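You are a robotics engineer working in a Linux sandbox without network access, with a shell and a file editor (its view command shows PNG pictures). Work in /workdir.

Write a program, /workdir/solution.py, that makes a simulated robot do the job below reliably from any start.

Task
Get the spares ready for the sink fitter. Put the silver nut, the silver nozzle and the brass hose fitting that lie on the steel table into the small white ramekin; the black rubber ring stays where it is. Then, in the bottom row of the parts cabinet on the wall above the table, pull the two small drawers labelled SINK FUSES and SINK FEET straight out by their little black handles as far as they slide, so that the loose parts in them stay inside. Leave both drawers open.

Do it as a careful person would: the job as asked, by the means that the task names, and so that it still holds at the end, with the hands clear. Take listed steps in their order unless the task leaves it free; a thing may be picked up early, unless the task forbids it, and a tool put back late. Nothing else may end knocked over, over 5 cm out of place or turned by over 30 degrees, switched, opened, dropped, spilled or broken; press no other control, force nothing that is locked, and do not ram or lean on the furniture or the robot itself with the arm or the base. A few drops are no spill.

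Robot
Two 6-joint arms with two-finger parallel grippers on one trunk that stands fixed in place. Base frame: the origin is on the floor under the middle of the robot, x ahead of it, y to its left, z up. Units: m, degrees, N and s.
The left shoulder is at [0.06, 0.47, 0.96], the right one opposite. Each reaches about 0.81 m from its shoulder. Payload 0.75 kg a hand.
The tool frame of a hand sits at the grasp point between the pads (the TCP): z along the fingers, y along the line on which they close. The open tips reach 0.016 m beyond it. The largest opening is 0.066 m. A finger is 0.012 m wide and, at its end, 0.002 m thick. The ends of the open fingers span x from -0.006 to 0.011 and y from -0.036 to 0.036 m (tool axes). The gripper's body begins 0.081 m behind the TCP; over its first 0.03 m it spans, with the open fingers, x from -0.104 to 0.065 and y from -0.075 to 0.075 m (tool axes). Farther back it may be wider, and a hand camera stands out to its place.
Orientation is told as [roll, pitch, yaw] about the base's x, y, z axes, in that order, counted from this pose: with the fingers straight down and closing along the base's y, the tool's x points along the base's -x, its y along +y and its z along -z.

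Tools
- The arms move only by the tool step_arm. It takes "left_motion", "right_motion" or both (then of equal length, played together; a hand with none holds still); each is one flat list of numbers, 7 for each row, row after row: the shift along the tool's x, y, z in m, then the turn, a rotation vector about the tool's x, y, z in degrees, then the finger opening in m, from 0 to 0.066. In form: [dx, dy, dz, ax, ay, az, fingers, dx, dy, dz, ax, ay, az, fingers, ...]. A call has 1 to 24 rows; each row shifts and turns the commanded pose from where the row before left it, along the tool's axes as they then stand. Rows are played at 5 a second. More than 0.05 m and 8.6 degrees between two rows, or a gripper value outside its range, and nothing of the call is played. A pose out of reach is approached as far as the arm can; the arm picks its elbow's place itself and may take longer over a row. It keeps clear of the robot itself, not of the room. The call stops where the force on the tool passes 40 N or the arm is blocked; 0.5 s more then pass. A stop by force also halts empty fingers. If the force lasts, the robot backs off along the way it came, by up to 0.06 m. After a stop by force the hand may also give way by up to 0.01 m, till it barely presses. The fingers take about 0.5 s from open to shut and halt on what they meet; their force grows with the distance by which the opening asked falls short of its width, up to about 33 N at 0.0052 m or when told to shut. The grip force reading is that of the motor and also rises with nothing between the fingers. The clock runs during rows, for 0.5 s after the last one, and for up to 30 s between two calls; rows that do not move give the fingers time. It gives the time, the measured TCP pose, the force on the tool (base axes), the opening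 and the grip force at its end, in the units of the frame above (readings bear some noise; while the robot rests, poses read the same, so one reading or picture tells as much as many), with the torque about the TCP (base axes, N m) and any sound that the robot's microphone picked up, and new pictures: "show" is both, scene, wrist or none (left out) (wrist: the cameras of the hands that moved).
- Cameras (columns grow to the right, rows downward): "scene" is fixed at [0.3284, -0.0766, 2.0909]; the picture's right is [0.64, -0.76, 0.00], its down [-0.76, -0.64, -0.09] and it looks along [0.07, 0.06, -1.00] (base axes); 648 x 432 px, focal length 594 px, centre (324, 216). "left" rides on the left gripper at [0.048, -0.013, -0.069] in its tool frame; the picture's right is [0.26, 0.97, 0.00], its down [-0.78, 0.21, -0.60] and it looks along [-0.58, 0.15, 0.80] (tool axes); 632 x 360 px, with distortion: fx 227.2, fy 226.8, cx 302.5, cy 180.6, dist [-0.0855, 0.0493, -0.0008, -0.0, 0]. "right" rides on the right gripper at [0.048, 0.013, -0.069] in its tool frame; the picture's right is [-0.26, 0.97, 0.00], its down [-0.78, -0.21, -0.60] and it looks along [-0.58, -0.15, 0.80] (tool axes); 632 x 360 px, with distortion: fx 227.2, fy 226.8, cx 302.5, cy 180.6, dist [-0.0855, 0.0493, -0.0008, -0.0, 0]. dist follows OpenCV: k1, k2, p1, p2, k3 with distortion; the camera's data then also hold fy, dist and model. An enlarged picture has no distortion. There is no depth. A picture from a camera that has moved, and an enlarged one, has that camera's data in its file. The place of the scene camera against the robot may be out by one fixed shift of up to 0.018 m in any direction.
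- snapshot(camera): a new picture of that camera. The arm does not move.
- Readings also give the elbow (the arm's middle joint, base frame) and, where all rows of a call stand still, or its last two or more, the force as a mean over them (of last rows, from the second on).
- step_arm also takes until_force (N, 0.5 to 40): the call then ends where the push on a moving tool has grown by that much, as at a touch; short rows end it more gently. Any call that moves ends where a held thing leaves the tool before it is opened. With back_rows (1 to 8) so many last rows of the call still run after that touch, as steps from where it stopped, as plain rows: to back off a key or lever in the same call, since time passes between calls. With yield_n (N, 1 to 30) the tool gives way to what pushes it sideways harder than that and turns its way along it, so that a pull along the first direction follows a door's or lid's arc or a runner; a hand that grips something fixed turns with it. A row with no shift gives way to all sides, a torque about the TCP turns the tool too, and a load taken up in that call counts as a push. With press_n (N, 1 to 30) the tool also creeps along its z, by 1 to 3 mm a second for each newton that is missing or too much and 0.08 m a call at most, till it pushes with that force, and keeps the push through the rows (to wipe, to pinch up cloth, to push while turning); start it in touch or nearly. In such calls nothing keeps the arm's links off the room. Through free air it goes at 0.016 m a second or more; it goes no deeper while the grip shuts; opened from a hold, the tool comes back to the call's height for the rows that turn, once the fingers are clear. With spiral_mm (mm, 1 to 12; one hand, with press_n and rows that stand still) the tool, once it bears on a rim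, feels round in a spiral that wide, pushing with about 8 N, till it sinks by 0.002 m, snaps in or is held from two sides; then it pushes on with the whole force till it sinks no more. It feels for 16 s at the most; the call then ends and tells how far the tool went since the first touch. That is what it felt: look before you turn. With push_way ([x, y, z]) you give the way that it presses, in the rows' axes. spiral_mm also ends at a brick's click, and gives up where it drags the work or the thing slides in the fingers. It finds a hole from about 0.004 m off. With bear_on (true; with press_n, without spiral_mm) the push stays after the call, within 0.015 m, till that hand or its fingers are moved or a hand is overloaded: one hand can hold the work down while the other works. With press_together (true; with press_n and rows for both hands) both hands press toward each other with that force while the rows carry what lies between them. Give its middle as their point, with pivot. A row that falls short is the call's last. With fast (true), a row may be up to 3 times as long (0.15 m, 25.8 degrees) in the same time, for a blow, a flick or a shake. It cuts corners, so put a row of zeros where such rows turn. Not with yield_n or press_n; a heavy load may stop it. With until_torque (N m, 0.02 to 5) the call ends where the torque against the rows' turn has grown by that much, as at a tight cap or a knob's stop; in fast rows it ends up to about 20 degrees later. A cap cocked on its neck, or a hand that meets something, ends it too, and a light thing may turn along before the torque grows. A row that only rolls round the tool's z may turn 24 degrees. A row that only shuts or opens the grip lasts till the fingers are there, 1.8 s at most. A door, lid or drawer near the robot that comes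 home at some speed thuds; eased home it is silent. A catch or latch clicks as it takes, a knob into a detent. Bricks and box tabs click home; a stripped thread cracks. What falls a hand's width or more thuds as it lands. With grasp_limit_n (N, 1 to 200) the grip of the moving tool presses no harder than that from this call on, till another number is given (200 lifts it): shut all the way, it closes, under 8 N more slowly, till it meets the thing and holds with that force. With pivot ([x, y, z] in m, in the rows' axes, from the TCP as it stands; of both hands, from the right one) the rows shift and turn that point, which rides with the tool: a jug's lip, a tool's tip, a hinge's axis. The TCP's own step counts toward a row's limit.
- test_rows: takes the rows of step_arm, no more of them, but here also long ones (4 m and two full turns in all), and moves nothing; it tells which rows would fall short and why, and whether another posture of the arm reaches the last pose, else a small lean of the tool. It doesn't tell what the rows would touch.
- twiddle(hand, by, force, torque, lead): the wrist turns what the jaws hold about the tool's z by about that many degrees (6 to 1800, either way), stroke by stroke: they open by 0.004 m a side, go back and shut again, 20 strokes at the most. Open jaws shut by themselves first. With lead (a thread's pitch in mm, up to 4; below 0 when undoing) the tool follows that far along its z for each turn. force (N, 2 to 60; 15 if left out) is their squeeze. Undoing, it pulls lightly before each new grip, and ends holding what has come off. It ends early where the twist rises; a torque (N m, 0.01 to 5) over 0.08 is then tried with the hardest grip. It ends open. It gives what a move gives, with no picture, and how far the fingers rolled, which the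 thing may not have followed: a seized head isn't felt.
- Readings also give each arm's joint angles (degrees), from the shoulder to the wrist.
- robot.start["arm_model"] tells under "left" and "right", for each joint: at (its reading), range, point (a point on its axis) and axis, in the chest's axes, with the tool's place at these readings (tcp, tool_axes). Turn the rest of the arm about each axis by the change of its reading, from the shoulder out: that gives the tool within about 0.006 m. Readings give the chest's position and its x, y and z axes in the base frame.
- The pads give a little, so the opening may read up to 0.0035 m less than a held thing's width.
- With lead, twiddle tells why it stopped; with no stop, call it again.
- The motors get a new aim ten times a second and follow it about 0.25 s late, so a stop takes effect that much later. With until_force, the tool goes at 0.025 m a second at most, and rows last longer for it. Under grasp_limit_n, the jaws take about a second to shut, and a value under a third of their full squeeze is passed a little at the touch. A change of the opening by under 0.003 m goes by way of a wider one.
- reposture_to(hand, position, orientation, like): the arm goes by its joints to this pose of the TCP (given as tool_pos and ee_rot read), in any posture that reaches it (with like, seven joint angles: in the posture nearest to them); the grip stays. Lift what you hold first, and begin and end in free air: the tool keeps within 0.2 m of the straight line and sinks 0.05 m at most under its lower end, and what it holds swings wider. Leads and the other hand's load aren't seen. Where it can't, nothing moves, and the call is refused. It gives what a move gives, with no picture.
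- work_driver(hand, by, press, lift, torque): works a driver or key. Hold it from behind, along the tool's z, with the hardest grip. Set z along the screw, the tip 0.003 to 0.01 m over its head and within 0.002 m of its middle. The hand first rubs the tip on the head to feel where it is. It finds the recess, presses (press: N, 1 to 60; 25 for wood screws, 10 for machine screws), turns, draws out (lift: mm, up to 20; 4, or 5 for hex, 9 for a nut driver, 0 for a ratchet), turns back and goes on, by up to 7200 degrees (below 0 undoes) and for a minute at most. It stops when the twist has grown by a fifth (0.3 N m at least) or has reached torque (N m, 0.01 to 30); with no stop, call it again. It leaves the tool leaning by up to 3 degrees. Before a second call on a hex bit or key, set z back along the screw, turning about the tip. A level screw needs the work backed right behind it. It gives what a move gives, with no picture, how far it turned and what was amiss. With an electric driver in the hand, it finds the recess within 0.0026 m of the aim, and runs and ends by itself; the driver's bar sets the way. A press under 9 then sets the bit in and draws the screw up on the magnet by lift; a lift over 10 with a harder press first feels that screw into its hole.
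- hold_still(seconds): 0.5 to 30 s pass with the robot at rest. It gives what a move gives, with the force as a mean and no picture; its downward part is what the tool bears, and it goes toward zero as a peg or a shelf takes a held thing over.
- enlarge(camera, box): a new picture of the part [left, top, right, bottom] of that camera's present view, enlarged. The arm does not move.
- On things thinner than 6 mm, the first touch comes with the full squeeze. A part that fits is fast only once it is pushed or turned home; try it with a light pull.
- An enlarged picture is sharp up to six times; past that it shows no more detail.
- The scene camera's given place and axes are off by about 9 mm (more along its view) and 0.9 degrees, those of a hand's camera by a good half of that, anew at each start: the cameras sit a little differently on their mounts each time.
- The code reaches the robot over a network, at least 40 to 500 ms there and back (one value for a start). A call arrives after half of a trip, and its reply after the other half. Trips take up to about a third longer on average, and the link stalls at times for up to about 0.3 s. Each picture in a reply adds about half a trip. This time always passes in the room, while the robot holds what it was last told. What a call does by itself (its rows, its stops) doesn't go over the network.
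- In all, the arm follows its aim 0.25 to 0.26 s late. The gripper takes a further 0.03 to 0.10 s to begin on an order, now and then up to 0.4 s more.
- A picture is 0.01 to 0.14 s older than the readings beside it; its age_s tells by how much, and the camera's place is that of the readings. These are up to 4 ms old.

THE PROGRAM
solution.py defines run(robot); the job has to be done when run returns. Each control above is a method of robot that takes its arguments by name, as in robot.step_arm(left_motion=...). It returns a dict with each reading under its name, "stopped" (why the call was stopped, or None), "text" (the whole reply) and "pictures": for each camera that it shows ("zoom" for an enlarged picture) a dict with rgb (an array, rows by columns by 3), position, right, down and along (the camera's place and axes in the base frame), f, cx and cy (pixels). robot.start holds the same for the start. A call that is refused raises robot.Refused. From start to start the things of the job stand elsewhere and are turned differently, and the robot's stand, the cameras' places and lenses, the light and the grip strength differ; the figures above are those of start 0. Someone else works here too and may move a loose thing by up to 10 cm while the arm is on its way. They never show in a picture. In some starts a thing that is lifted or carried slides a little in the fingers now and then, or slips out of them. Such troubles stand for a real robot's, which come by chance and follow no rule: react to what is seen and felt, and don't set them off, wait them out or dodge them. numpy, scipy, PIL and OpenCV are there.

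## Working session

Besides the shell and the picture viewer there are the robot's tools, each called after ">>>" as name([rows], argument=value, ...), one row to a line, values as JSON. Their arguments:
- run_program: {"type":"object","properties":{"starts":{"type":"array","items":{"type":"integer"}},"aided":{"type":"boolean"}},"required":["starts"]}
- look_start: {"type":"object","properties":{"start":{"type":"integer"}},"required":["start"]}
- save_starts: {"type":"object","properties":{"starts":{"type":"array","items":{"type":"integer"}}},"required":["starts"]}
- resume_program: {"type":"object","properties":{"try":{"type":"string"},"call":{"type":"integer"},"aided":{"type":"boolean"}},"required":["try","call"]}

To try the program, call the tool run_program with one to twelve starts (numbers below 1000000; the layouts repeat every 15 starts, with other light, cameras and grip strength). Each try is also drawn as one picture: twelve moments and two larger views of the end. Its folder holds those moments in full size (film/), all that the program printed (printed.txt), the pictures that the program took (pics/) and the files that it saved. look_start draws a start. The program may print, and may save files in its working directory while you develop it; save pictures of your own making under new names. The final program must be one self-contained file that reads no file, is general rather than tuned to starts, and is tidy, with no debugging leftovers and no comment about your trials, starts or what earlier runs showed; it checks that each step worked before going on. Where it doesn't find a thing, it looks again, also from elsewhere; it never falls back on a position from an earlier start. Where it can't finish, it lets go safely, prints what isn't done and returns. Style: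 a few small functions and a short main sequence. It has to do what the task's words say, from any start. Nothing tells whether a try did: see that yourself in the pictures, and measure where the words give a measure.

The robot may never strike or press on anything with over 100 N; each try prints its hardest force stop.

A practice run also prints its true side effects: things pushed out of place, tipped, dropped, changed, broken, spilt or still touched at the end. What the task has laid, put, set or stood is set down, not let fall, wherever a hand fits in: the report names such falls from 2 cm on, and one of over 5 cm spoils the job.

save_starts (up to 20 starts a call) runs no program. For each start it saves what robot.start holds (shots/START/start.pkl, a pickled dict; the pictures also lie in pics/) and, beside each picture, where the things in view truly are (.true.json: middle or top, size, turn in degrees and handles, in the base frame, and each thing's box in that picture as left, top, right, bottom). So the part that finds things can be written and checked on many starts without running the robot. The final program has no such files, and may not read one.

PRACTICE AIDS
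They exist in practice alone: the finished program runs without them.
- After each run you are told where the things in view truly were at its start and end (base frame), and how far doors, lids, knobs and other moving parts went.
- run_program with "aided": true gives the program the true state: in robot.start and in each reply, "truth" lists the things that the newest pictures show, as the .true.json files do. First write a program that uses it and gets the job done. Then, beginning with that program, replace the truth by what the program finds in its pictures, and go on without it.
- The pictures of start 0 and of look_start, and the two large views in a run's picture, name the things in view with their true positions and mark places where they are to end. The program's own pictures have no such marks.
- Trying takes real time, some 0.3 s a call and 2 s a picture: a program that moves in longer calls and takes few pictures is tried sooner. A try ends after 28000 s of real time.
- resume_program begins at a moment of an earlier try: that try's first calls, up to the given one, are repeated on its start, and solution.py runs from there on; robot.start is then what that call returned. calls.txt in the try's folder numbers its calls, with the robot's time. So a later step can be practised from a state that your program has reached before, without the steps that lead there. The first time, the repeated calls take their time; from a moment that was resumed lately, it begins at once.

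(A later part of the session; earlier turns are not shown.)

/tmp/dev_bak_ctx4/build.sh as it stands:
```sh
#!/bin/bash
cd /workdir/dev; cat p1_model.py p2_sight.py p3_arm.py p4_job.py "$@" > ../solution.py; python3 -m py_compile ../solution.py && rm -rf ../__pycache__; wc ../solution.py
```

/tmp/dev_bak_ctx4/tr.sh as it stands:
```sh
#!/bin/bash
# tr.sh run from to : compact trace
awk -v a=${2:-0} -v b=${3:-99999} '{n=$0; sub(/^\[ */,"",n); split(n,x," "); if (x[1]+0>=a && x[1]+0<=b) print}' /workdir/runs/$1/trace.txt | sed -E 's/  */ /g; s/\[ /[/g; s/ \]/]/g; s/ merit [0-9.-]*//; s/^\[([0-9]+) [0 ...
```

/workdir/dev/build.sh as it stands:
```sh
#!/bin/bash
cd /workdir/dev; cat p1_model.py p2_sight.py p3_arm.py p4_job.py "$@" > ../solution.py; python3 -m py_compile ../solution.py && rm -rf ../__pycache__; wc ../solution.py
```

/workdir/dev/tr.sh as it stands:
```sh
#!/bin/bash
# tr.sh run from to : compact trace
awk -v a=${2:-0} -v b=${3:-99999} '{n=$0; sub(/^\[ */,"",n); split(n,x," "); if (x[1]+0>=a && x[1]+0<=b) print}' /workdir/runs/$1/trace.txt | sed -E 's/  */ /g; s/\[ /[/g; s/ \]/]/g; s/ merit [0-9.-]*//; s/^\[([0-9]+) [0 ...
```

```bash
cd /workdir/dev; cat p1_model.py; cat p2_sight.py
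```

```text
"""Put three spares into the ramekin, then pull two labelled drawers fully open.

Every place comes from the pictures: known shapes are fitted to their edges, first
with the scene camera and then, close up, with the camera of the working hand.
The constants are the shapes of the robot, the furniture and the parts, in metres.
"""
import itertools
from collections import namedtuple
from contextlib import contextmanager

import cv2
import numpy as np
from scipy.optimize import least_squares
from scipy.spatial.transform import Rotation

PARTS = ("nut", "nozzle", "hose fitting")
LABELS = ("SINK FUSES", "SINK FEET")

# The robot.
SHOULDER = {"left": np.array([0.06, 0.47, 0.96]), "right": np.array([0.06, -0.47, 0.96])}
UPPER_ARM, FOREARM, HAND = 0.3059, 0.3, 0.1997
JOINT_LOW = np.radians([-170, -88, 15, -85, -100, -168])
JOINT_HIGH = np.radians([170, 80, 163, 85, 122, 168])
USUAL_ERROR = np.r_[np.radians([1.5, 1.5, 1.5, 4, 2.5, 2.5]), 0.012, 0.012, 0.006]    # of six joints and three axes
PLATE = np.array([[-0.24, -0.61, 0.0], [0.18, 0.61, 0.835]])
OTHER_ARM = {"left": np.array([[0, -0.65, 0], [0.26, -0.13, 1.35]]),
             "right": np.array([[0, 0.13, 0], [0.26, 0.65, 1.35]])}
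OPEN = 0.066
FINGER_CORNER = np.array([0.008, 0, 0.016])

# The furniture, in the room frame: its origin is on the floor under the handle of the
# cabinet's bottom right drawer, x runs left along the wall and y out of the wall.
TABLE = np.array([[-0.087, -0.165], [0.61, 0.199]])
TABLE_Z, FLOOR_Z = 0.88, 0.885    # its top, and the ramekin's floor
HANDLE_Z, COLUMN, ROW, FRONT, TRAVEL = 1.228, 0.105, 0.085, -0.026, 0.13
CABINET = np.array([[-0.056, -0.19, 1.19], [0.581, FRONT, 1.541]])
FURNITURE = np.array([
    CABINET,
    [[-0.035, -0.19, 1.22], [0.56, 0.004, 1.49]],     # its handles
    [[-1.5, -0.6, 0.0], [1.5, -0.19, 2.5]],           # wall
    [[-0.087, -0.19, 0.0], [0.61, -0.175, 0.96]],     # splashback
    [[-0.35, -0.19, 1.02], [-0.245, -0.065, 1.7]],    # can crusher
    [[-0.39, -0.19, 1.15], [-0.24, -0.06, 1.7]],      # its head
    [[0.385, 0.43, 0.0], [1.2, 1.5, 0.92]],           # side counter
    [[0.46, 0.45, 0.0], [1.2, 1.5, 1.03]],            # what stands on it
    [[0.6, 0.43, 0.0], [1.2, 1.5, 1.2]],
])
UP = np.array([0.0, 0, 1])


class Trouble(Exception):
    """A step did not work out."""


# ---------------------------------------------------------------- geometry

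def rot(axes, angles):
    return Rotation.from_euler(axes, angles, degrees=True).as_matrix()


def frame(place, turn=np.eye(3)):
    """One pose or an array of poses, as 4 x 4 matrices."""
    pose = np.zeros((*np.broadcast_shapes(np.shape(place)[:-1], turn.shape[:-2]), 4, 4))
    pose[..., :3, :3], pose[..., :3, 3], pose[..., 3, 3] = turn, place, 1
    return pose


def apply(pose, points):
    return np.asarray(points) @ np.swapaxes(pose[..., :3, :3], -1, -2) + pose[..., :3, 3]


def length(v):
    return np.linalg.norm(v, axis=-1)


def unit(v):
    return v / np.maximum(length(v), 1e-12)[..., None]


def between(start, end, shares):
    """Poses along the straight way from one pose to another."""
    shares = np.reshape(shares, (-1, 1))
    turn = Rotation.from_matrix(end[:3, :3] @ start[:3, :3].T).as_rotvec()
    return frame(start[:3, 3] + shares * (end - start)[:3, 3],
                 Rotation.from_rotvec(shares * turn).as_matrix() @ start[:3, :3])


def degrees_apart(a, b):
    return Rotation.from_matrix(a[:3, :3] @ b[:3, :3].T).magnitude() * 180 / np.pi


def upright(pose):
    return pose[2, 2] > 0.9


def levelling(pose):
    """The least turn that brings a pose's z axis upright."""
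    return Rotation.align_vectors([UP], [pose[:3, 2]])[0].as_matrix()


def standing(pose):
    """A pose's turn, set level if it is about upright."""
    return levelling(pose) @ pose[:3, :3] if upright(pose) else pose[:3, :3]


def pitch_of(poses):
    """How steeply the fingers point down, in radians."""
    return np.arcsin(-poses[..., 2, 2])


def pointing(heading, pitch):
    """Tool axes with level jaws and the fingers `pitch` degrees below the horizon."""
    return rot("ZY", np.stack(np.broadcast_arrays(heading, 90 + pitch), -1))


def forward(side, q):
    """Elbow places and tool poses for joint angles."""
    upper = Rotation.from_euler("ZY", q[..., :2])
    fore = upper * Rotation.from_rotvec(q[..., 2:3] * [0, 1, 0])
    tool = (fore * Rotation.from_euler("ZYZ", q[..., 3:])).as_matrix()
    elbow = SHOULDER[side] + upper.apply(UPPER_ARM * UP)
    return elbow, frame(elbow + fore.apply(FOREARM * UP) + HAND * tool[..., 2], tool)


def inverse(side, pose):
    """Joint angles for tool poses; the elbow comes out straight where they are too far."""
    x, y, z = (pose[..., :3, 3] - HAND * pose[..., :3, 2] - SHOULDER[side]).T
    cosine = (x * x + y * y + z * z - UPPER_ARM ** 2 - FOREARM ** 2) / (2 * UPPER_ARM * FOREARM)
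    bend = np.arccos(np.clip(cosine, -1, 1))
    lean = np.arctan2(np.hypot(x, y), z) - np.arctan2(FOREARM * np.sin(bend), UPPER_ARM + FOREARM * np.cos(bend))
    fore = Rotation.from_euler("ZY", np.stack([np.arctan2(y, x), lean + bend], -1))
    m = (fore.inv().as_matrix() @ pose[..., :3, :3]).T
    way = np.copysign(1, m[2, 0])
    return np.stack([np.arctan2(y, x), lean, bend, np.arctan2(way * m[2, 1], way * m[2, 0]),
                     way * np.arccos(np.clip(m[2, 2], -1, 1)), np.arctan2(way * m[1, 2], -way * m[0, 2])], -1)


def reachable(q):
    return np.all((q > JOINT_LOW) & (q < JOINT_HIGH), -1) & (abs(q[..., 4]) > 0.15)


def gripper_balls(opening):
    """Balls (x, y, z, radius) in the tool frame that stand for the gripper."""
    balls = [[x, side * (opening / 2 + thick), 0.016 - back, 0]
             for back in np.linspace(0, 0.06, 16) for x in (0.008 + 0.28 * back, -0.003 - 0.36 * back)
             for thick in (0, 0.002 + 0.42 * back) for side in (-1, 1)]
    balls += [[x, y, -0.09, 0.018] for x in (-0.01, 0.01) for y in np.linspace(-0.062, 0.062, 7)]
    balls += [[0.052, y, -0.08, 0.014] for y in (-0.013, 0.013)]
    balls += [[-0.098, 0, -0.11, 0.03], [-0.065, 0, -0.12, 0.025]]
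    return np.array(balls + [[0, 0, z, 0.038] for z in (-0.125, -0.16, -0.2)])


def spread_out(poses, points):
    """The same points, carried by each of an array of poses."""
    return points @ poses[:, :3, :3].transpose(0, 2, 1) + poses[:, None, :3, 3]


def box_gap(points, box):
    beyond = np.maximum(box[0] - points, points - box[1])
    return length(np.maximum(beyond, 0)) + np.minimum(beyond.max(-1), 0)


def tube_gap(points, place, inner, outer, top):
    """Distance to an upright tube that stands on the table."""
    section = np.stack([length(points[..., :2] - place[:2]), points[..., 2]], -1)
    return box_gap(section, np.array([[inner, 0], [outer, top]]))


# ---------------------------------------------------------------- shapes
# A shape gives the points and tangents of the edges that it shows to an eye.

def strokes(lines, step):
    """Points and tangents along polylines."""
    points, tangents = [], []
    for line in map(np.array, lines):
        way = np.r_[0, np.cumsum(length(np.diff(line, axis=0)))]
        at = np.arange(way[-1] % step / 2, way[-1], step)
        points.append(np.stack([np.interp(at, way, axis) for axis in line.T], 1))
        tangents.append(unit(np.diff(line, axis=0))[np.searchsorted(way, at, "right") - 1])
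    return np.concatenate(points), np.concatenate(tangents)


class Turned:
    """A solid given by rings (radius, height in mm), of which the first `hexagons` have six sides."""

    def __init__(self, rings, hexagons=0, ribs=()):
        self.rings, self.hexagons = np.array(rings) / 1000, hexagons
        self.ribs = [np.array(edge) / 1000 @ rot("z", angle) for edge in ribs for angle in np.arange(14) * 360 / 14]
        self.radius, self.height = self.rings.max(0)
        out, up = np.diff([[0, 0], *self.rings, [0, self.height]], axis=0).T
        ridges = np.flatnonzero(out[:-1] * up[1:] >= up[:-1] * out[1:])
        self.loops = [self.ring(k, np.linspace(0, 2 * np.pi, 7 if k < hexagons else 37)) for k in ridges]
        self.hull, self.middle = np.concatenate(self.loops), UP * self.height / 2

    def ring(self, k, angles):
        radius, height = self.rings[k]
        return np.stack([radius * np.cos(angles), radius * np.sin(angles), height + 0 * angles], -1)

    def resting(self, place, turn=np.eye(3), level=TABLE_Z):
        """Its pose when it rests on a level, turned so, with its middle over `place`."""
        return frame([*(place - turn @ self.middle)[:2], level - (self.hull @ turn[2]).min()], turn)

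    def turns(self, way):
        """The turns at which it can rest "upright", "fallen" over or "leaning" on something."""
        fallen = (104, 180) if self.hexagons else (90, 131, 180)
        tilts = {"upright": (0,), "fallen": fallen, "leaning": (0, 20, 40, 60, 80, *fallen)}[way]
        return [rot("ZYZ", [yaw, tilt, roll]) for tilt in tilts for yaw in range(0, 360 if tilt % 180 else 1, 15)
                for roll in ((10, 30, 50) if self.hexagons else (0,))]

    def __call__(self, eye):
        lines = self.loops + self.ribs
        for k, (radius, height) in enumerate(self.rings):
            if k and height - self.rings[k - 1, 1] > 0.003:
                graze = np.arccos(radius / max(length(eye[:2]), radius)) * np.array([-1, 1])
                sides = np.arange(6) * np.pi / 3 if k < self.hexagons else np.arctan2(eye[1], eye[0]) + graze
                lines += list(np.stack([self.ring(k - 1, sides), self.ring(k, sides)], 1))
        points, tangents = strokes(lines, self.radius / 7)
        x, y, z = (points + unit(eye - points) * np.linspace(0.001, 3 * self.radius, 40)[:, None, None]).T
        flat = np.cos(np.arctan2(y, x) % (np.pi / 3) - np.pi / 6) / np.cos(np.pi / 6)
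        out = np.hypot(x, y) * np.where(z < np.r_[0, self.rings[:, 1]][self.hexagons], flat, 1)
        seen = np.all(out > np.interp(z, self.rings[:, 1], self.rings[:, 0], 0, 0) - 0.0003, 1)
        return points[seen], tangents[seen]


SHAPES = {    # the most distinct first, which is the order in which they are looked for
    "ramekin": Turned([(35.5, 0), (38.1, 2), (42, 42), (37.9, 42)]),
    "ring": Turned([(23, 0), (23, 5), (15.5, 5)]),
    "nut": Turned([(13.5, 0), (15, 1.3), (15, 7.4), (13.5, 9), (6.2, 9), (8, 10.5), (8, 15.3), (6.5, 17)],
                  ribs=[[(15, y, 1.3), (15, y, 7.4)] for y in (-1.2, 1.2)]),
    "hose fitting": Turned([(11.5, 0), (13, 1.7), (13, 10), (11.5, 11.7), (4.3, 11.7), (6.4, 13.2),
                            *[(6.4 + (step == 0), z + step) for z in (20.5, 27.7, 34.8) for step in (-0.9, 0, 0.9)],
                            (6.4, 36.5), (4.8, 38)], 4),
    "nozzle": Turned([(9.7, 0), (11, 1.5), (11, 6.3), (9.7, 8.2), (5, 8.2),
                      (7, 9.5), (7, 22.5), (5.5, 24), (2, 24)], 4),
}


def fingertips(width):
    corners = np.array([(11.1, 6.8, 2), (8, 1.5, 16), (8, 0, 16), (-1.8, 0, 16), (-6.5, 1.1, 2)]) / 1000
    outline = strokes([(corners + [0, width / 2, 0]) * [1, side, 1] for side in (-1, 1)], 0.0006)
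    return lambda eye: outline


def drawer_fronts(handles, step, faces=True):
    """The shape of the drawer fronts, or of their handles alone, that have their middles at these places."""
    bend = np.linspace(0, np.pi / 2, 6)
    half = np.r_[[[0.028, FRONT, 0]], 0.0125 * np.c_[np.cos(bend), np.sin(bend) - 1, 0 * bend] + [0.0155, 0, 0]]
    bar = np.r_[half, half[::-1] * [-1, 1, 1]]
    face = np.array([[x * 0.0475, FRONT, 0.014 + z * 0.038] for x, z in [(-1, -1), (1, -1), (1, 1), (-1, 1), (-1, -1)]])

    def shape(eye):
        lines = []
        for place in handles:
            flank = 0.004 * unit(np.cross(np.gradient(bar, axis=0), eye - bar - place))
            lines += [place + bar + flank, place + bar - flank] + [place + face] * faces
        return strokes(lines, step)
    return shape


def handle_place(column, row=0, pulled=0.0):
    return np.array([column * COLUMN, pulled, HANDLE_Z + row * ROW])


def table_and_cabinet(edge_step, handle_step):
    """The shape of the two tops and the cabinet's handles; the finer its step, the more each counts."""
    tops = [[[x, y, z] for x, y in [(right, back), (right, front), (left, front), (left, back)]]
            for ((right, back), (left, front)), z in [(TABLE, TABLE_Z), (CABINET[:, :2] - [0, 0.004], CABINET[1, 2])]]
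    edges = strokes(tops, edge_step)
    handles = drawer_fronts([handle_place(*cell) for cell in np.ndindex(6, 4)], handle_step, faces=False)
    return lambda eye: [np.concatenate(both) for both in zip(edges, handles(eye))]


# ---------------------------------------------------------------- seeing

# The score is the share of an outline that lies on edges; the merit also counts the outline's length.
Fit = namedtuple("Fit", "score merit pose")
NO_FIT = Fit(0, -np.inf, np.eye(4))


class View:
    """A picture free of distortion, its camera's pose and the run of its edges."""

    def __init__(self, picture, correction=np.eye(4)):
        self.rgb, self.f = picture["rgb"], picture["f"]
        self.size = np.array(self.rgb.shape[1::-1])
        self.centre = np.array([picture["cx"], picture["cy"]]) - 0.5
        axes = np.transpose([picture[axis] for axis in ("right", "down", "along")])
        self.pose = correction @ frame(picture["position"], axes)
        self.eye = self.pose[:3, 3]
        self.fields, self.unexplained = {}, np.ones(self.rgb.shape[:2], np.uint8)
        self.backdrop = None    # an earlier view from the same place, whose edges don't count

    def project(self, points):
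        local = (points - self.eye) @ self.pose[:3, :3]
        return self.centre + self.f * local[..., :2] / np.maximum(local[..., 2:], 1e-3)

    def shows(self, points):
        pixels = self.project(points)
        return np.all((pixels >= 0) & (pixels < self.size - 1), -1)

    def colours(self, points):
        """The picture's colours at a two-dimensional array of points."""
        return cv2.remap(self.rgb, self.project(points).astype(np.float32), None, cv2.INTER_LINEAR).astype(float)

    def explain(self, outside, inside=None):
        """Leave the edges within a thing's corners, but for those in its hollow, out of all further fits."""
        for value, points in enumerate([outside] if inside is None else [outside, inside]):
            cv2.fillConvexPoly(self.unexplained, cv2.convexHull(self.project(points).astype(np.int32)), value)
        self.fields = {}

    def edges(self, grain, blur):
        """Per pixel, twice the direction across its edge, as a vector as long as the edge is clear."""
        key = round(2 * max(grain, 1)) / 2, round(blur)
        if key not in self.fields and key[1]:
            self.fields[key] = cv2.GaussianBlur(self.edges(grain, 0), (0, 0), key[1])
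        elif key not in self.fields:
            image = cv2.GaussianBlur(np.log(self.rgb.astype(np.float32) + 20), (0, 0), key[0])
            dy, dx = np.gradient(image * key[0], axis=(0, 1))
            double = ((dx + 1j * dy) ** 2).mean(-1)
            size = np.sqrt(abs(double)) + 1e-9
            usual = cv2.GaussianBlur(size, (0, 0), 6 * key[0]) + 0.004
            double *= np.tanh((size / usual) ** 2 / 2) / size ** 2
            field = np.stack([double.real, double.imag], -1).astype(np.float32)
            old = self.backdrop.edges(grain, 0) if self.backdrop else 0
            self.fields[key] = self.unexplained[..., None] * (field - old)
        return self.fields[key]

    def agreement(self, points, tangents, moves, grain, blur=0.0):
        """How well an outline lies on edges, after each move (a shift and a small turn about its middle)."""
        run = (self.project(points + 1e-4 * tangents) - self.project(points)) @ [1, 1j]
        spans = length(np.cross(tangents, unit(points - self.eye)))
        across = -np.exp(2j * np.angle(run)) * spans / spans.sum()
        weights = np.stack([across.real, across.imag], -1).astype(np.float32).ravel()
        scale = self.f / length(points.mean(0) - self.eye)
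        edges, axes = self.edges(grain * scale, blur * scale), np.eye(3)[:, None]
        effect = np.concatenate([[points - self.eye], axes + 0 * points, np.cross(axes, points - points.mean(0))])
        effect = (effect @ self.pose[:3, :3]).transpose(2, 0, 1).astype(np.float32)
        scores = []
        for some in np.array_split(np.c_[np.ones(len(moves)), moves].astype(np.float32), len(moves) // 1000 + 1):
            x, y, depth = some @ effect
            zoom, (cx, cy) = np.float32(self.f) / np.maximum(depth, 1e-3), self.centre.astype(np.float32)
            found = cv2.remap(edges, x * zoom + cx, y * zoom + cy, cv2.INTER_LINEAR)
            scores.append(found.reshape(len(some), -1) @ weights)
        return np.concatenate(scores)

    def outline(self, shape, pose):
        points, tangents = shape(apply(np.linalg.inv(pose), self.eye))
        return apply(pose, points), tangents @ pose[:3, :3].T

    def leeway(self, point, across, along, tilt=0, yaw=0):
        """Rows of moves: so far across and along the line of sight, so many degrees of tilt and of yaw."""
        ray = unit(point - self.eye)
        side = unit(np.cross(ray, self.pose[:3, 0]))
        moves = np.diag(np.radians([0, 0, 0, tilt, tilt, yaw]))
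        moves[:3, :3] = across * side, across * np.cross(ray, side), along * ray
        return moves

    def fit(self, shape, pose, leeway, grain, blur, tries=2000, rounds=16, toll=0.0):
        """The pose, within the leeway, at which a shape lies best on the edges, less a toll for moving it."""
        random = np.random.default_rng(0)
        points, tangents = self.outline(shape, pose)
        shares = random.uniform(-1, 1, (tries, len(leeway)))
        for width in np.linspace(blur, 0, rounds):
            tolls = toll * (1 - width / blur) * (shares ** 2).sum(1)
            best = shares[np.argsort(tolls - self.agreement(points, tangents, shares @ leeway, grain, width))[:40]]
            a, b, c = best[random.integers(40, size=(3, 400))]
            stray = random.uniform(0, 1, (400, 1)) * (b - c) + 0.02 * width / blur * random.normal(size=a.shape)
            shares = np.r_[best, np.clip(a + stray, -1, 1)]
        move, middle = best[0] @ leeway, points.mean(0)
        pose = frame(middle + move[:3], Rotation.from_rotvec(move[3:]).as_matrix()) @ frame(-middle) @ pose
        points, tangents = self.outline(shape, pose)
        score = self.agreement(points, tangents, np.zeros((1, 6)), grain)[0] / max(self.shows(points).mean(), 0.6)
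        return Fit(score, (score - 0.15) * np.sqrt(len(points)), pose)


def best_of(fits, count=1):
    return sorted(fits, key=lambda fit: -fit.merit)[:count]


def right_colour(view, name, pose):
    """Whether what lies at this pose is brass, black or silver, as the thing of that name is."""
    shape = SHAPES[name]
    body = shape.hull * [0.75, 0.75, 1] if name != "ring" else shape.ring(1, np.arange(40)) * [0.85, 0.85, 1]
    angles = np.arange(60)
    around = apply(pose, shape.middle) + 2 * shape.radius * np.c_[np.cos(angles), np.sin(angles), 0 * angles]
    around = around[view.shows(around)]
    if not len(around):
        return False
    own, table = (np.median(view.colours(points[None])[0], 0) + 10 for points in (apply(pose, body), around))
    red, green, blue = np.log(own / table)
    return green < -0.15 if name == "ring" else (red - blue > 0.27) == (name == "hose fitting")


def lettering(ink):
    """Writing, cropped and brought to a standard size and contrast."""
    rows, columns = np.flatnonzero(ink.max(1) > 0.5), np.flatnonzero(ink.max(0) > 0.5)
    ink = cv2.resize(ink[rows[0]:rows[-1] + 1, columns[0]:columns[-1] + 1], (100, 12), interpolation=cv2.INTER_AREA)
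    ink = cv2.GaussianBlur(ink, (0, 0), 0.8)
    return (ink - ink.mean()) / (ink.std() + 1e-6)


def label_misfit(view, room, handle, text):
    """How unlike the text the label over a handle is, with the letters' widths left free."""
    x, z = np.meshgrid(np.linspace(0.039, -0.039, 260), np.linspace(0.0435, 0.0235, 66))
    grey = view.colours(apply(room, handle + np.stack([x, FRONT + 0 * x, z], -1))).mean(-1)
    dark, light = np.percentile(grey, [3, 80])
    if light < dark + 20:
        return np.inf
    typed = cv2.putText(np.zeros((80, 45 * len(text)), np.uint8), text, (10, 60), cv2.FONT_HERSHEY_SIMPLEX, 2, 255, 7)
    seen, wanted = lettering(np.clip((light - grey) / (light - dark), 0, 1)), lettering(typed / 255)
    total = np.r_[0, np.full(99, np.inf)]
    for cost in ((seen[:, :, None] - wanted[:, None]) ** 2).mean(0):
        total = cost + np.min([total + 0.3, np.r_[np.inf, total[:-1]], np.r_[np.inf, np.inf, total[:-2]] + 0.3], 0)
    return total[-1] / 100


class World:
    """The room and the things on its table, as last seen."""

    def __init__(self, robot):
        self.robot = robot
        self.things = {}    # name: pose, of what stands on the table
        self.stowed = {}    # name: pose from the ramekin's middle, of the parts that are in it
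        self.pulled = {}    # column: how far that drawer of the bottom row is out
        self.backdrop = None    # the scene camera's view of the table without the things
        self.find_room()

    def find_room(self):
        """Fit the table and the cabinet, and correct the scene camera so that they come out level."""
        coarse, fine = table_and_cabinet(0.008, 0.02), table_and_cabinet(0.012, 0.012)
        guesses = [frame([0.6, 0, 0], rot("z", yaw)) @ frame([-0.2, 0, 0]) for yaw in range(0, 181, 5)]
        wide = np.diag([0.25, 0.25, 0.01, 0, 0, 0.05])
        for reply in (self.robot.start, None, None):
            picture = (reply or self.robot.snapshot(camera="scene"))["pictures"]["scene"]
            view = View(picture)
            rough = best_of((view.fit(coarse, pose, wide, 0.002, 0.008, 16000, 8) for pose in guesses), 8)
            fit, = best_of(view.fit(fine, pose, view.leeway(pose[:3, 3] + UP, 0.025, 0.06, 3, 3),
                                    0.001, 0.006, 10000, 30, toll=0.05) for _, _, pose in rough)
            if fit.score > 0.22:
                self.correction = frame(view.eye, levelling(fit.pose)) @ frame(-view.eye)
                self.correction[2, 3] -= (self.correction @ fit.pose)[2, 3]
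                self.room, self.scene = self.correction @ fit.pose, View(picture, self.correction)
                return
        raise Trouble("the table and the cabinet were not found")

    def places(self, step, margin):
        """A grid of places on the table."""
        low, high = TABLE + [[margin], [-margin]]
        lines = [np.linspace(a, b, int((b - a) / step) + 2) for a, b in zip(low, high)]
        return apply(self.room, list(itertools.product(*lines, [TABLE_Z])))

    def middle(self, name):
        return apply(self.things[name], SHAPES[name].middle)

    def table_view(self, zoom=4):
        """The scene camera's view of the table, pieced together from enlargements."""
        view = View(self.robot.snapshot(camera="scene")["pictures"]["scene"], self.correction)
        spots = np.concatenate([self.places(0.02, 0) + height * UP for height in (0, 0.04)])
        pixels, tile = view.project(spots[view.shows(spots)]).astype(int), view.size // zoom
        low = np.maximum(pixels.min(0) - 3, 0)
        corners = np.minimum(low + np.unique((pixels - low) // tile, axis=0) * tile, view.size - tile)
        low, high = corners.min(0), corners.max(0) + tile
        rgb = cv2.resize(view.rgb[low[1]:high[1], low[0]:high[0]], None, fx=zoom, fy=zoom)
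        for corner in corners:
            box = [int(v) for v in (*corner, *corner + tile)]
            piece = self.robot.enlarge(camera="scene", box=box)["pictures"]["zoom"]
            x, y = (corner - low) * zoom
            patch = rgb[y:y + view.size[1], x:x + view.size[0]]
            patch[:] = np.clip(piece["rgb"] * np.median((patch + 1.0) / (piece["rgb"] + 1.0), (0, 1)), 0, 255)
        return View({**piece, "rgb": rgb, "cx": piece["cx"] + x, "cy": piece["cy"] + y}, self.correction)

    def drawers(self):
        """The boxes that the pulled drawers fill."""
        return [np.array([[column * COLUMN - 0.05, FRONT, 1.2], [column * COLUMN + 0.05, FRONT + out, 1.28]])
                for column, out in self.pulled.items()]

    def hidden(self, point, eye):
        """Whether the cabinet or one of its drawers stands between a point and an eye."""
        ray = apply(np.linalg.inv(self.room), np.linspace(point, eye, 60))
        return any(box_gap(ray, box).min() < 0.004 for box in [CABINET, *self.drawers()])

    def in_sight(self, point):
        """Whether the scene camera can see a point."""
        return self.scene.shows(point) and not self.hidden(point, self.scene.eye)

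    def off_table(self, points):
        """How far points lie beyond the table's edge."""
        return box_gap(apply(np.linalg.inv(self.room), points)[..., :2], TABLE)

    def off_centre(self, point):
        """How far a point is from the ramekin's axis."""
        return length((point - self.middle("ramekin"))[:2]) if "ramekin" in self.things else np.inf

    def search(self, view, name, way):
        """The good fits of a thing that rests in this way: leaning in the ramekin, else on the table."""
        shape, rough, good = SHAPES[name], [], []
        least = 0.25 if name == "hose fitting" else 0.33    # its colour tells much
        places, level, reach, tilt = self.places(0.125, 0.06), TABLE_Z, 0.06, 3
        if way == "leaning":
            places, level, reach, tilt = [self.middle("ramekin")], FLOOR_Z, 0.027, 12
        slide, tries = np.c_[reach * self.room[:3, :2].T, np.zeros((2, 3))], int(2.2e6 * reach ** 2)
        for place in places:
            rough += best_of((view.fit(shape, shape.resting(place, turn, level), slide, 0.0005, 0.001, tries, 4)
                              for turn in shape.turns(way)), 24 // len(places))
        for fit in best_of(rough, 16):
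            fit = view.fit(shape, fit.pose, view.leeway(fit.pose[:3, 3], 0.002, 0.01, tilt, 13), 0.0005, 0.0005, 500, 8)
            place = apply(fit.pose, shape.middle)
            possible = name == "ramekin" or not 0.027 < self.off_centre(place) < 0.048
            if fit.score > least and possible and self.in_sight(place) and right_colour(view, name, fit.pose):
                good.append(fit)
        return good

    def survey(self, names=SHAPES):
        """Look for things with the scene camera, for the missing ones last. Gives the fits of those that it sees."""
        view, seen = self.table_view(), {}
        view.backdrop = self.backdrop
        for name in sorted(names, key=self.missing):
            ways = ["upright", "fallen"] + ["leaning"] * ("ramekin" in self.things)
            fits = self.search(view, name, ways.pop(-1 if name in self.stowed else 0))
            if name in PARTS and not any(fit.score > 0.4 for fit in fits):
                fits += [fit for way in ways for fit in self.search(view, name, way)]
            if fits:
                shape, pose, seen[name] = SHAPES[name], best_of(fits)[0].pose, best_of(fits)[0]
                place = apply(pose, shape.middle)
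                self.note(name, pose)
                hollow = apply(pose, shape.loops[-1] * [0.93, 0.93, 1]) if name == "ramekin" else None
                view.explain(place + 1.1 * (apply(pose, shape.hull) - place), hollow)
        if not self.backdrop and all(name in seen for name in ("ramekin", *PARTS)):
            self.backdrop = view
        return seen

    def note(self, name, pose):
        """Take note that a thing has come to rest about this pose, in the ramekin or on the table."""
        shape, place = SHAPES[name], apply(pose, SHAPES[name].middle)
        if name in PARTS and self.off_centre(place) < 0.04:
            self.things.pop(name, None)
            self.stowed[name] = frame(-self.middle("ramekin")) @ shape.resting(place, pose[:3, :3], FLOOR_Z)
        else:
            self.things[name] = shape.resting(place, standing(pose))

    def missing(self, name):
        """Whether it is unknown where a part is."""
        return name in PARTS and name not in self.things and name not in self.stowed

    def left_out(self):
        """The parts that aren't known to be in the ramekin."""
        return [name for name in PARTS if name in self.things or self.missing(name)]

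    def tubes(self, skip=()):
        """The things on the table and in the ramekin as upright tubes: middle, inner and outer radius, top."""
        stowed = self.stowed if "ramekin" in self.things else {}
        inside = {name: frame(self.middle("ramekin")) @ pose for name, pose in stowed.items()}
        for name, pose in {**inside, **self.things}.items():
            if name not in skip:
                hull, middle = apply(pose, SHAPES[name].hull), apply(pose, SHAPES[name].middle)
                yield middle, 0.038 if name == "ramekin" else -1, length((hull - middle)[:, :2]).max(), hull[:, 2].max()

    def gaps(self, points, skip=()):
        """Distances from points to the furniture, less a margin, and to the things on the table."""
        local = apply(np.linalg.inv(self.room), points)
        with_handles = [box + [[0, 0, -0.01], [0, 0.03, 0]] for box in self.drawers()]
        gaps = [box_gap(local, box) - 0.012 for box in [*FURNITURE, *with_handles]]
        gaps += [box_gap(local, np.c_[TABLE, [0, TABLE_Z]]) + 0.004, box_gap(points, PLATE) - 0.01]
        return np.min(gaps + [tube_gap(points, *tube) for tube in self.tubes(skip)], 0)
```

```bash
cd /workdir/dev; for s in 610 307 625 630 631 632 633 634; do echo "=== $s  calls: $(wc -l < ../runs/031_start$s/calls.txt)"; ./tr.sh 031_start$s | grep -E 'SOUND|STOP|PRINT' | cut -c1-200 | head -20; done
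```

```text
=== 610  calls: 196
196 PRINT All done.
=== 307  calls: 264
264 PRINT All done.
=== 625  calls: 196
196 PRINT All done.
=== 630  calls: 206
206 PRINT All done.
=== 631  calls: 251
48 STOP stopped in row 7 (left hand): the held thing left the tool; the commanded pose is now the measured one | 
48 PRINT the nut slipped out of the fingers
251 PRINT All done.
=== 632  calls: 191
191 PRINT All done.
=== 633  calls: 200
200 PRINT All done.
=== 634  calls: 232
232 PRINT All done.
```

```bash
cd /workdir/dev; ./tr.sh 031_start631 28 75 | cut -c1-220
```

```text
28 track#7 nut r4 score 0.62 shift [0.1 -0.2 0.3] tilt 0.2
32 settle None calls 4 miss [1.8 0.1 2.3] deg 1.6 lead [0.4 -2 3.9] F [-14.0, 20.6, -3.0] w 0.0462 bend 49
33 pause moved [-0 -0.4 0.5]
34 track#8 nut r4 score 0.60 shift [-0 0.1 0.1] tilt 0.3
38 settle None calls 4 miss [-0 0.4 -0.3] deg 1.6 lead [1.1 -3.5 28.1] F [-1.7, 2.8, -8.5] w 0.0462 bend 50
39 pause moved [-0.8 0.2 0.5]
40 track#9 nut r4 score 0.60 shift [-0.1 0.2 -0.2] tilt 0.2
43 settle None calls 3 miss [-0.1 0.9 -0.9] deg 1.7 lead [0.7 -1.6 25.4] F [15.4, -24.7, 0.3] w 0.0462 bend 51
44 pause moved [-1 -0.2 0.1]
45 track#10 nut r4 score 0.58 shift [0 -0.4 -0] tilt 0.2
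46 fingers 0.0000 moved [-0.3 -1.1 1] lead [0.2 -2.3 15.5] F [2.7, -5.0, 0.7] w 0.0277 bend 51
47 picked offsets [-0.2 -0.2 -0.1 -2.5 -1.3 1.2] shift [-8.8 9.3 -0.2]
47 == put_in_ramekin left []
47 release plan fall 1 slot [8.7 -17.2] held [11 0 24.6] at [520 49.9 915.4] pitch 60 q [-39 54 46 -12 54 27]
47 detour via [8 -14 22 -19 -21 6] least gap 20
48 STOP stopped in row 7 (left hand): the held thing left the tool; the commanded pose is now the measured one | 
48 PRINT the nut slipped out of the fingers
49 travel left at [135.3 221 1058.6] pitch 73 q [-70 -16 107 0 74 0] miss [-1.9 1.7 10.2] lead [-2 3.8 1.5] F [5.8, -9.6, 6.0] w 0.0001 bend 107
57 survey#11 cpu 30s rame 0.59; ring 0.48; hose 0.60; nozz 0.62; nut 0.63 t131
58 fingers 0.0100 moved [-2.3 -1.8 5.5] lead [0.2 0.7 2.1] F [-0.1, -1.5, 1.9] w 0.0091 bend 107
59 travel right at [518.5 -20.6 987.6] pitch 60 q [45 53 35 -3 63 6] miss [3.5 -5.4 -17.7] lead [3.1 1.9 5.5] F [-18.3, -17.2, -4.5] w 0.0091 bend 35
60 find#12 ramekin r40 score 0.53 shift [12.8 -2.2 -8] tilt 5.0
60 spot True offsets [-0.3 -0.3 0 4 -0.1 0.4] shift [-4.1 -8.6 -0.3]
60 == pick_up right ['nozzle']
61 fingers 0.0460 moved [0.4 -0.4 -0.2] lead [1.2 0.9 4.7] F [-2.9, -2.5, 1.7] w 0.0463 bend 35
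63 calibrate#13 right 0.95 mount [6.7 2.4 1.7]
63 travel right at [359.8 -134.2 991.1] pitch 65 q [49 17 89 -5 49 3] miss [-0.8 1.1 1.8] lead [-2.1 -1.3 12.9] F [10.7, 11.0, 1.5] w 0.0463 bend 89
64 find#14 nozzle r20 score 0.73 shift [9.4 -1 -0.3] tilt 0.9
64 spot True offsets [-1.2 -0.1 -0.1 3.7 -0.5 1.9] shift [-18.6 -0.7 1]
65 travel right at [414.1 -207.7 959.9] pitch 50 q [36 13 107 -0 21 -6] miss [-1.2 -1.4 1.1] lead [1.2 -0.8 11.2] F [12.3, 9.7, -1.4] w 0.0463 bend 107
65 settle None calls 0 miss [-1.2 -1.4 1.1] deg 0.2 lead [1.2 -0.8 11.2] F [12.3, 9.7, -1.4] w 0.0463 bend 107
66 pause moved [0.6 0.4 0.6]
67 track#15 nozzle r16 score 0.79 shift [-2 1.1 1.2] tilt 0.4
68 settle None calls 1 miss [-0.5 -2.3 -3] deg 0.3 lead [2.3 3.3 1.8] F [-11.0, -6.7, 1.4] w 0.0463 bend 105
69 pause moved [0.5 -0.5 0.2]
70 track#16 nozzle r8 score 0.70 shift [0.2 0.3 0] tilt 0.5
72 settle None calls 2 miss [0.4 -0.3 -0.6] deg 0.4 lead [0.9 4.8 1.6] F [-9.4, -6.4, 1.2] w 0.0463 bend 102
73 pause moved [-0.1 0.4 0.1]
74 track#17 nozzle r4 score 0.68 shift [0.1 0.2 0.3] tilt 0.2
75 fingers 0.0000 moved [0.1 -0.2 -0.3] lead [0.9 2.5 7.7] F [1.6, 1.3, -0.4] w 0.0125 bend 102
```

```bash
cd /workdir/dev; for s in 610 307 625 630 631 632 633 634; do echo "=== $s"; ./tr.sh 031_start$s | grep -E 'calibrate' | cut -c1-120 | head -8 | awk '{printf "%s | ", $0} END {print ""}' | cut -c1-500; done; ./tr.sh 031_start634 | grep -E '==' | cut -c1-100 | head -40
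```

```text
=== 610
3 calibrate#0 right 0.93 mount [-6.5 -2.1 11] | 5 calibrate#1 left 0.96 mount [-3.7 1.9 -0.5] | 
=== 307
3 calibrate#0 right 0.97 mount [2.6 1.2 -3.5] | 5 calibrate#1 left 0.95 mount [10.2 3.3 -8.5] | 
=== 625
3 calibrate#0 right 0.91 mount [2.1 3.5 0.6] | 5 calibrate#1 left 0.97 mount [-3.6 -1.5 3.3] | 
=== 630
3 calibrate#0 right 0.84 mount [-0.1 1.1 3.7] | 5 calibrate#1 left 0.97 mount [2.4 -2.7 -2.9] | 103 calibrate#24 right 0.97 mount [0.4 1.2 2.6] | 
=== 631
3 calibrate#0 right 0.90 mount [6.9 2.3 1.3] | 5 calibrate#1 left 0.95 mount [-9 1.7 3] | 63 calibrate#13 right 0.95 mount [6.7 2.4 1.7] | 
=== 632
3 calibrate#0 right 0.92 mount [-8.2 -2.7 7.7] | 5 calibrate#1 left 0.96 mount [-3.7 1.6 3.5] | 
=== 633
3 calibrate#0 right 0.86 mount [4.5 3.2 -7.4] | 5 calibrate#1 left 0.98 mount [3.4 0.3 -0.6] | 134 calibrate#31 right 0.88 mount [4.7 3.1 -7.4] | 137 calibrate#32 right 0.44 mount [4.7 3.1 -7.4] | 142 calibrate#34 right 0.80 mount [4.7 3.1 -7.4] | 146 calibrate#37 right 0.83 mount [4.7 3.1 -7.4] | 
=== 634
3 calibrate#0 right 0.86 mount [6.2 -2.2 -6.5] | 5 calibrate#1 left 0.98 mount [8.4 1.5 -5.3] | 73 calibrate#16 right 0.87 mount [6.2 -2.4 -6.1] | 76 calibrate#18 right 0.95 mount [6.3 -2.2 -6.6] | 
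17 == pick_up left ['nut']
44 == put_in_ramekin left []
70 == pick_up right ['nozzle']
88 == put_in_ramekin right []
112 == pick_up right ['hose fitting']
141 == put_in_ramekin right []
164 == find_drawers right []
177 == pull_drawer right [1]
203 == pull_drawer right [0]
```

```bash
cd /workdir/dev; ./build.sh; grep -nE "open\(|pickle|import os|import sys|trace|truth|start [0-9]|debug" ../solution.py; awk 'length>120' ../solution.py | wc -l; md5sum ../solution.py
```

```text
 1341  8267 66557 ../solution.py
0
b3c1ab8f0f2d5fa7bc735576e98d5415  ../solution.py
```

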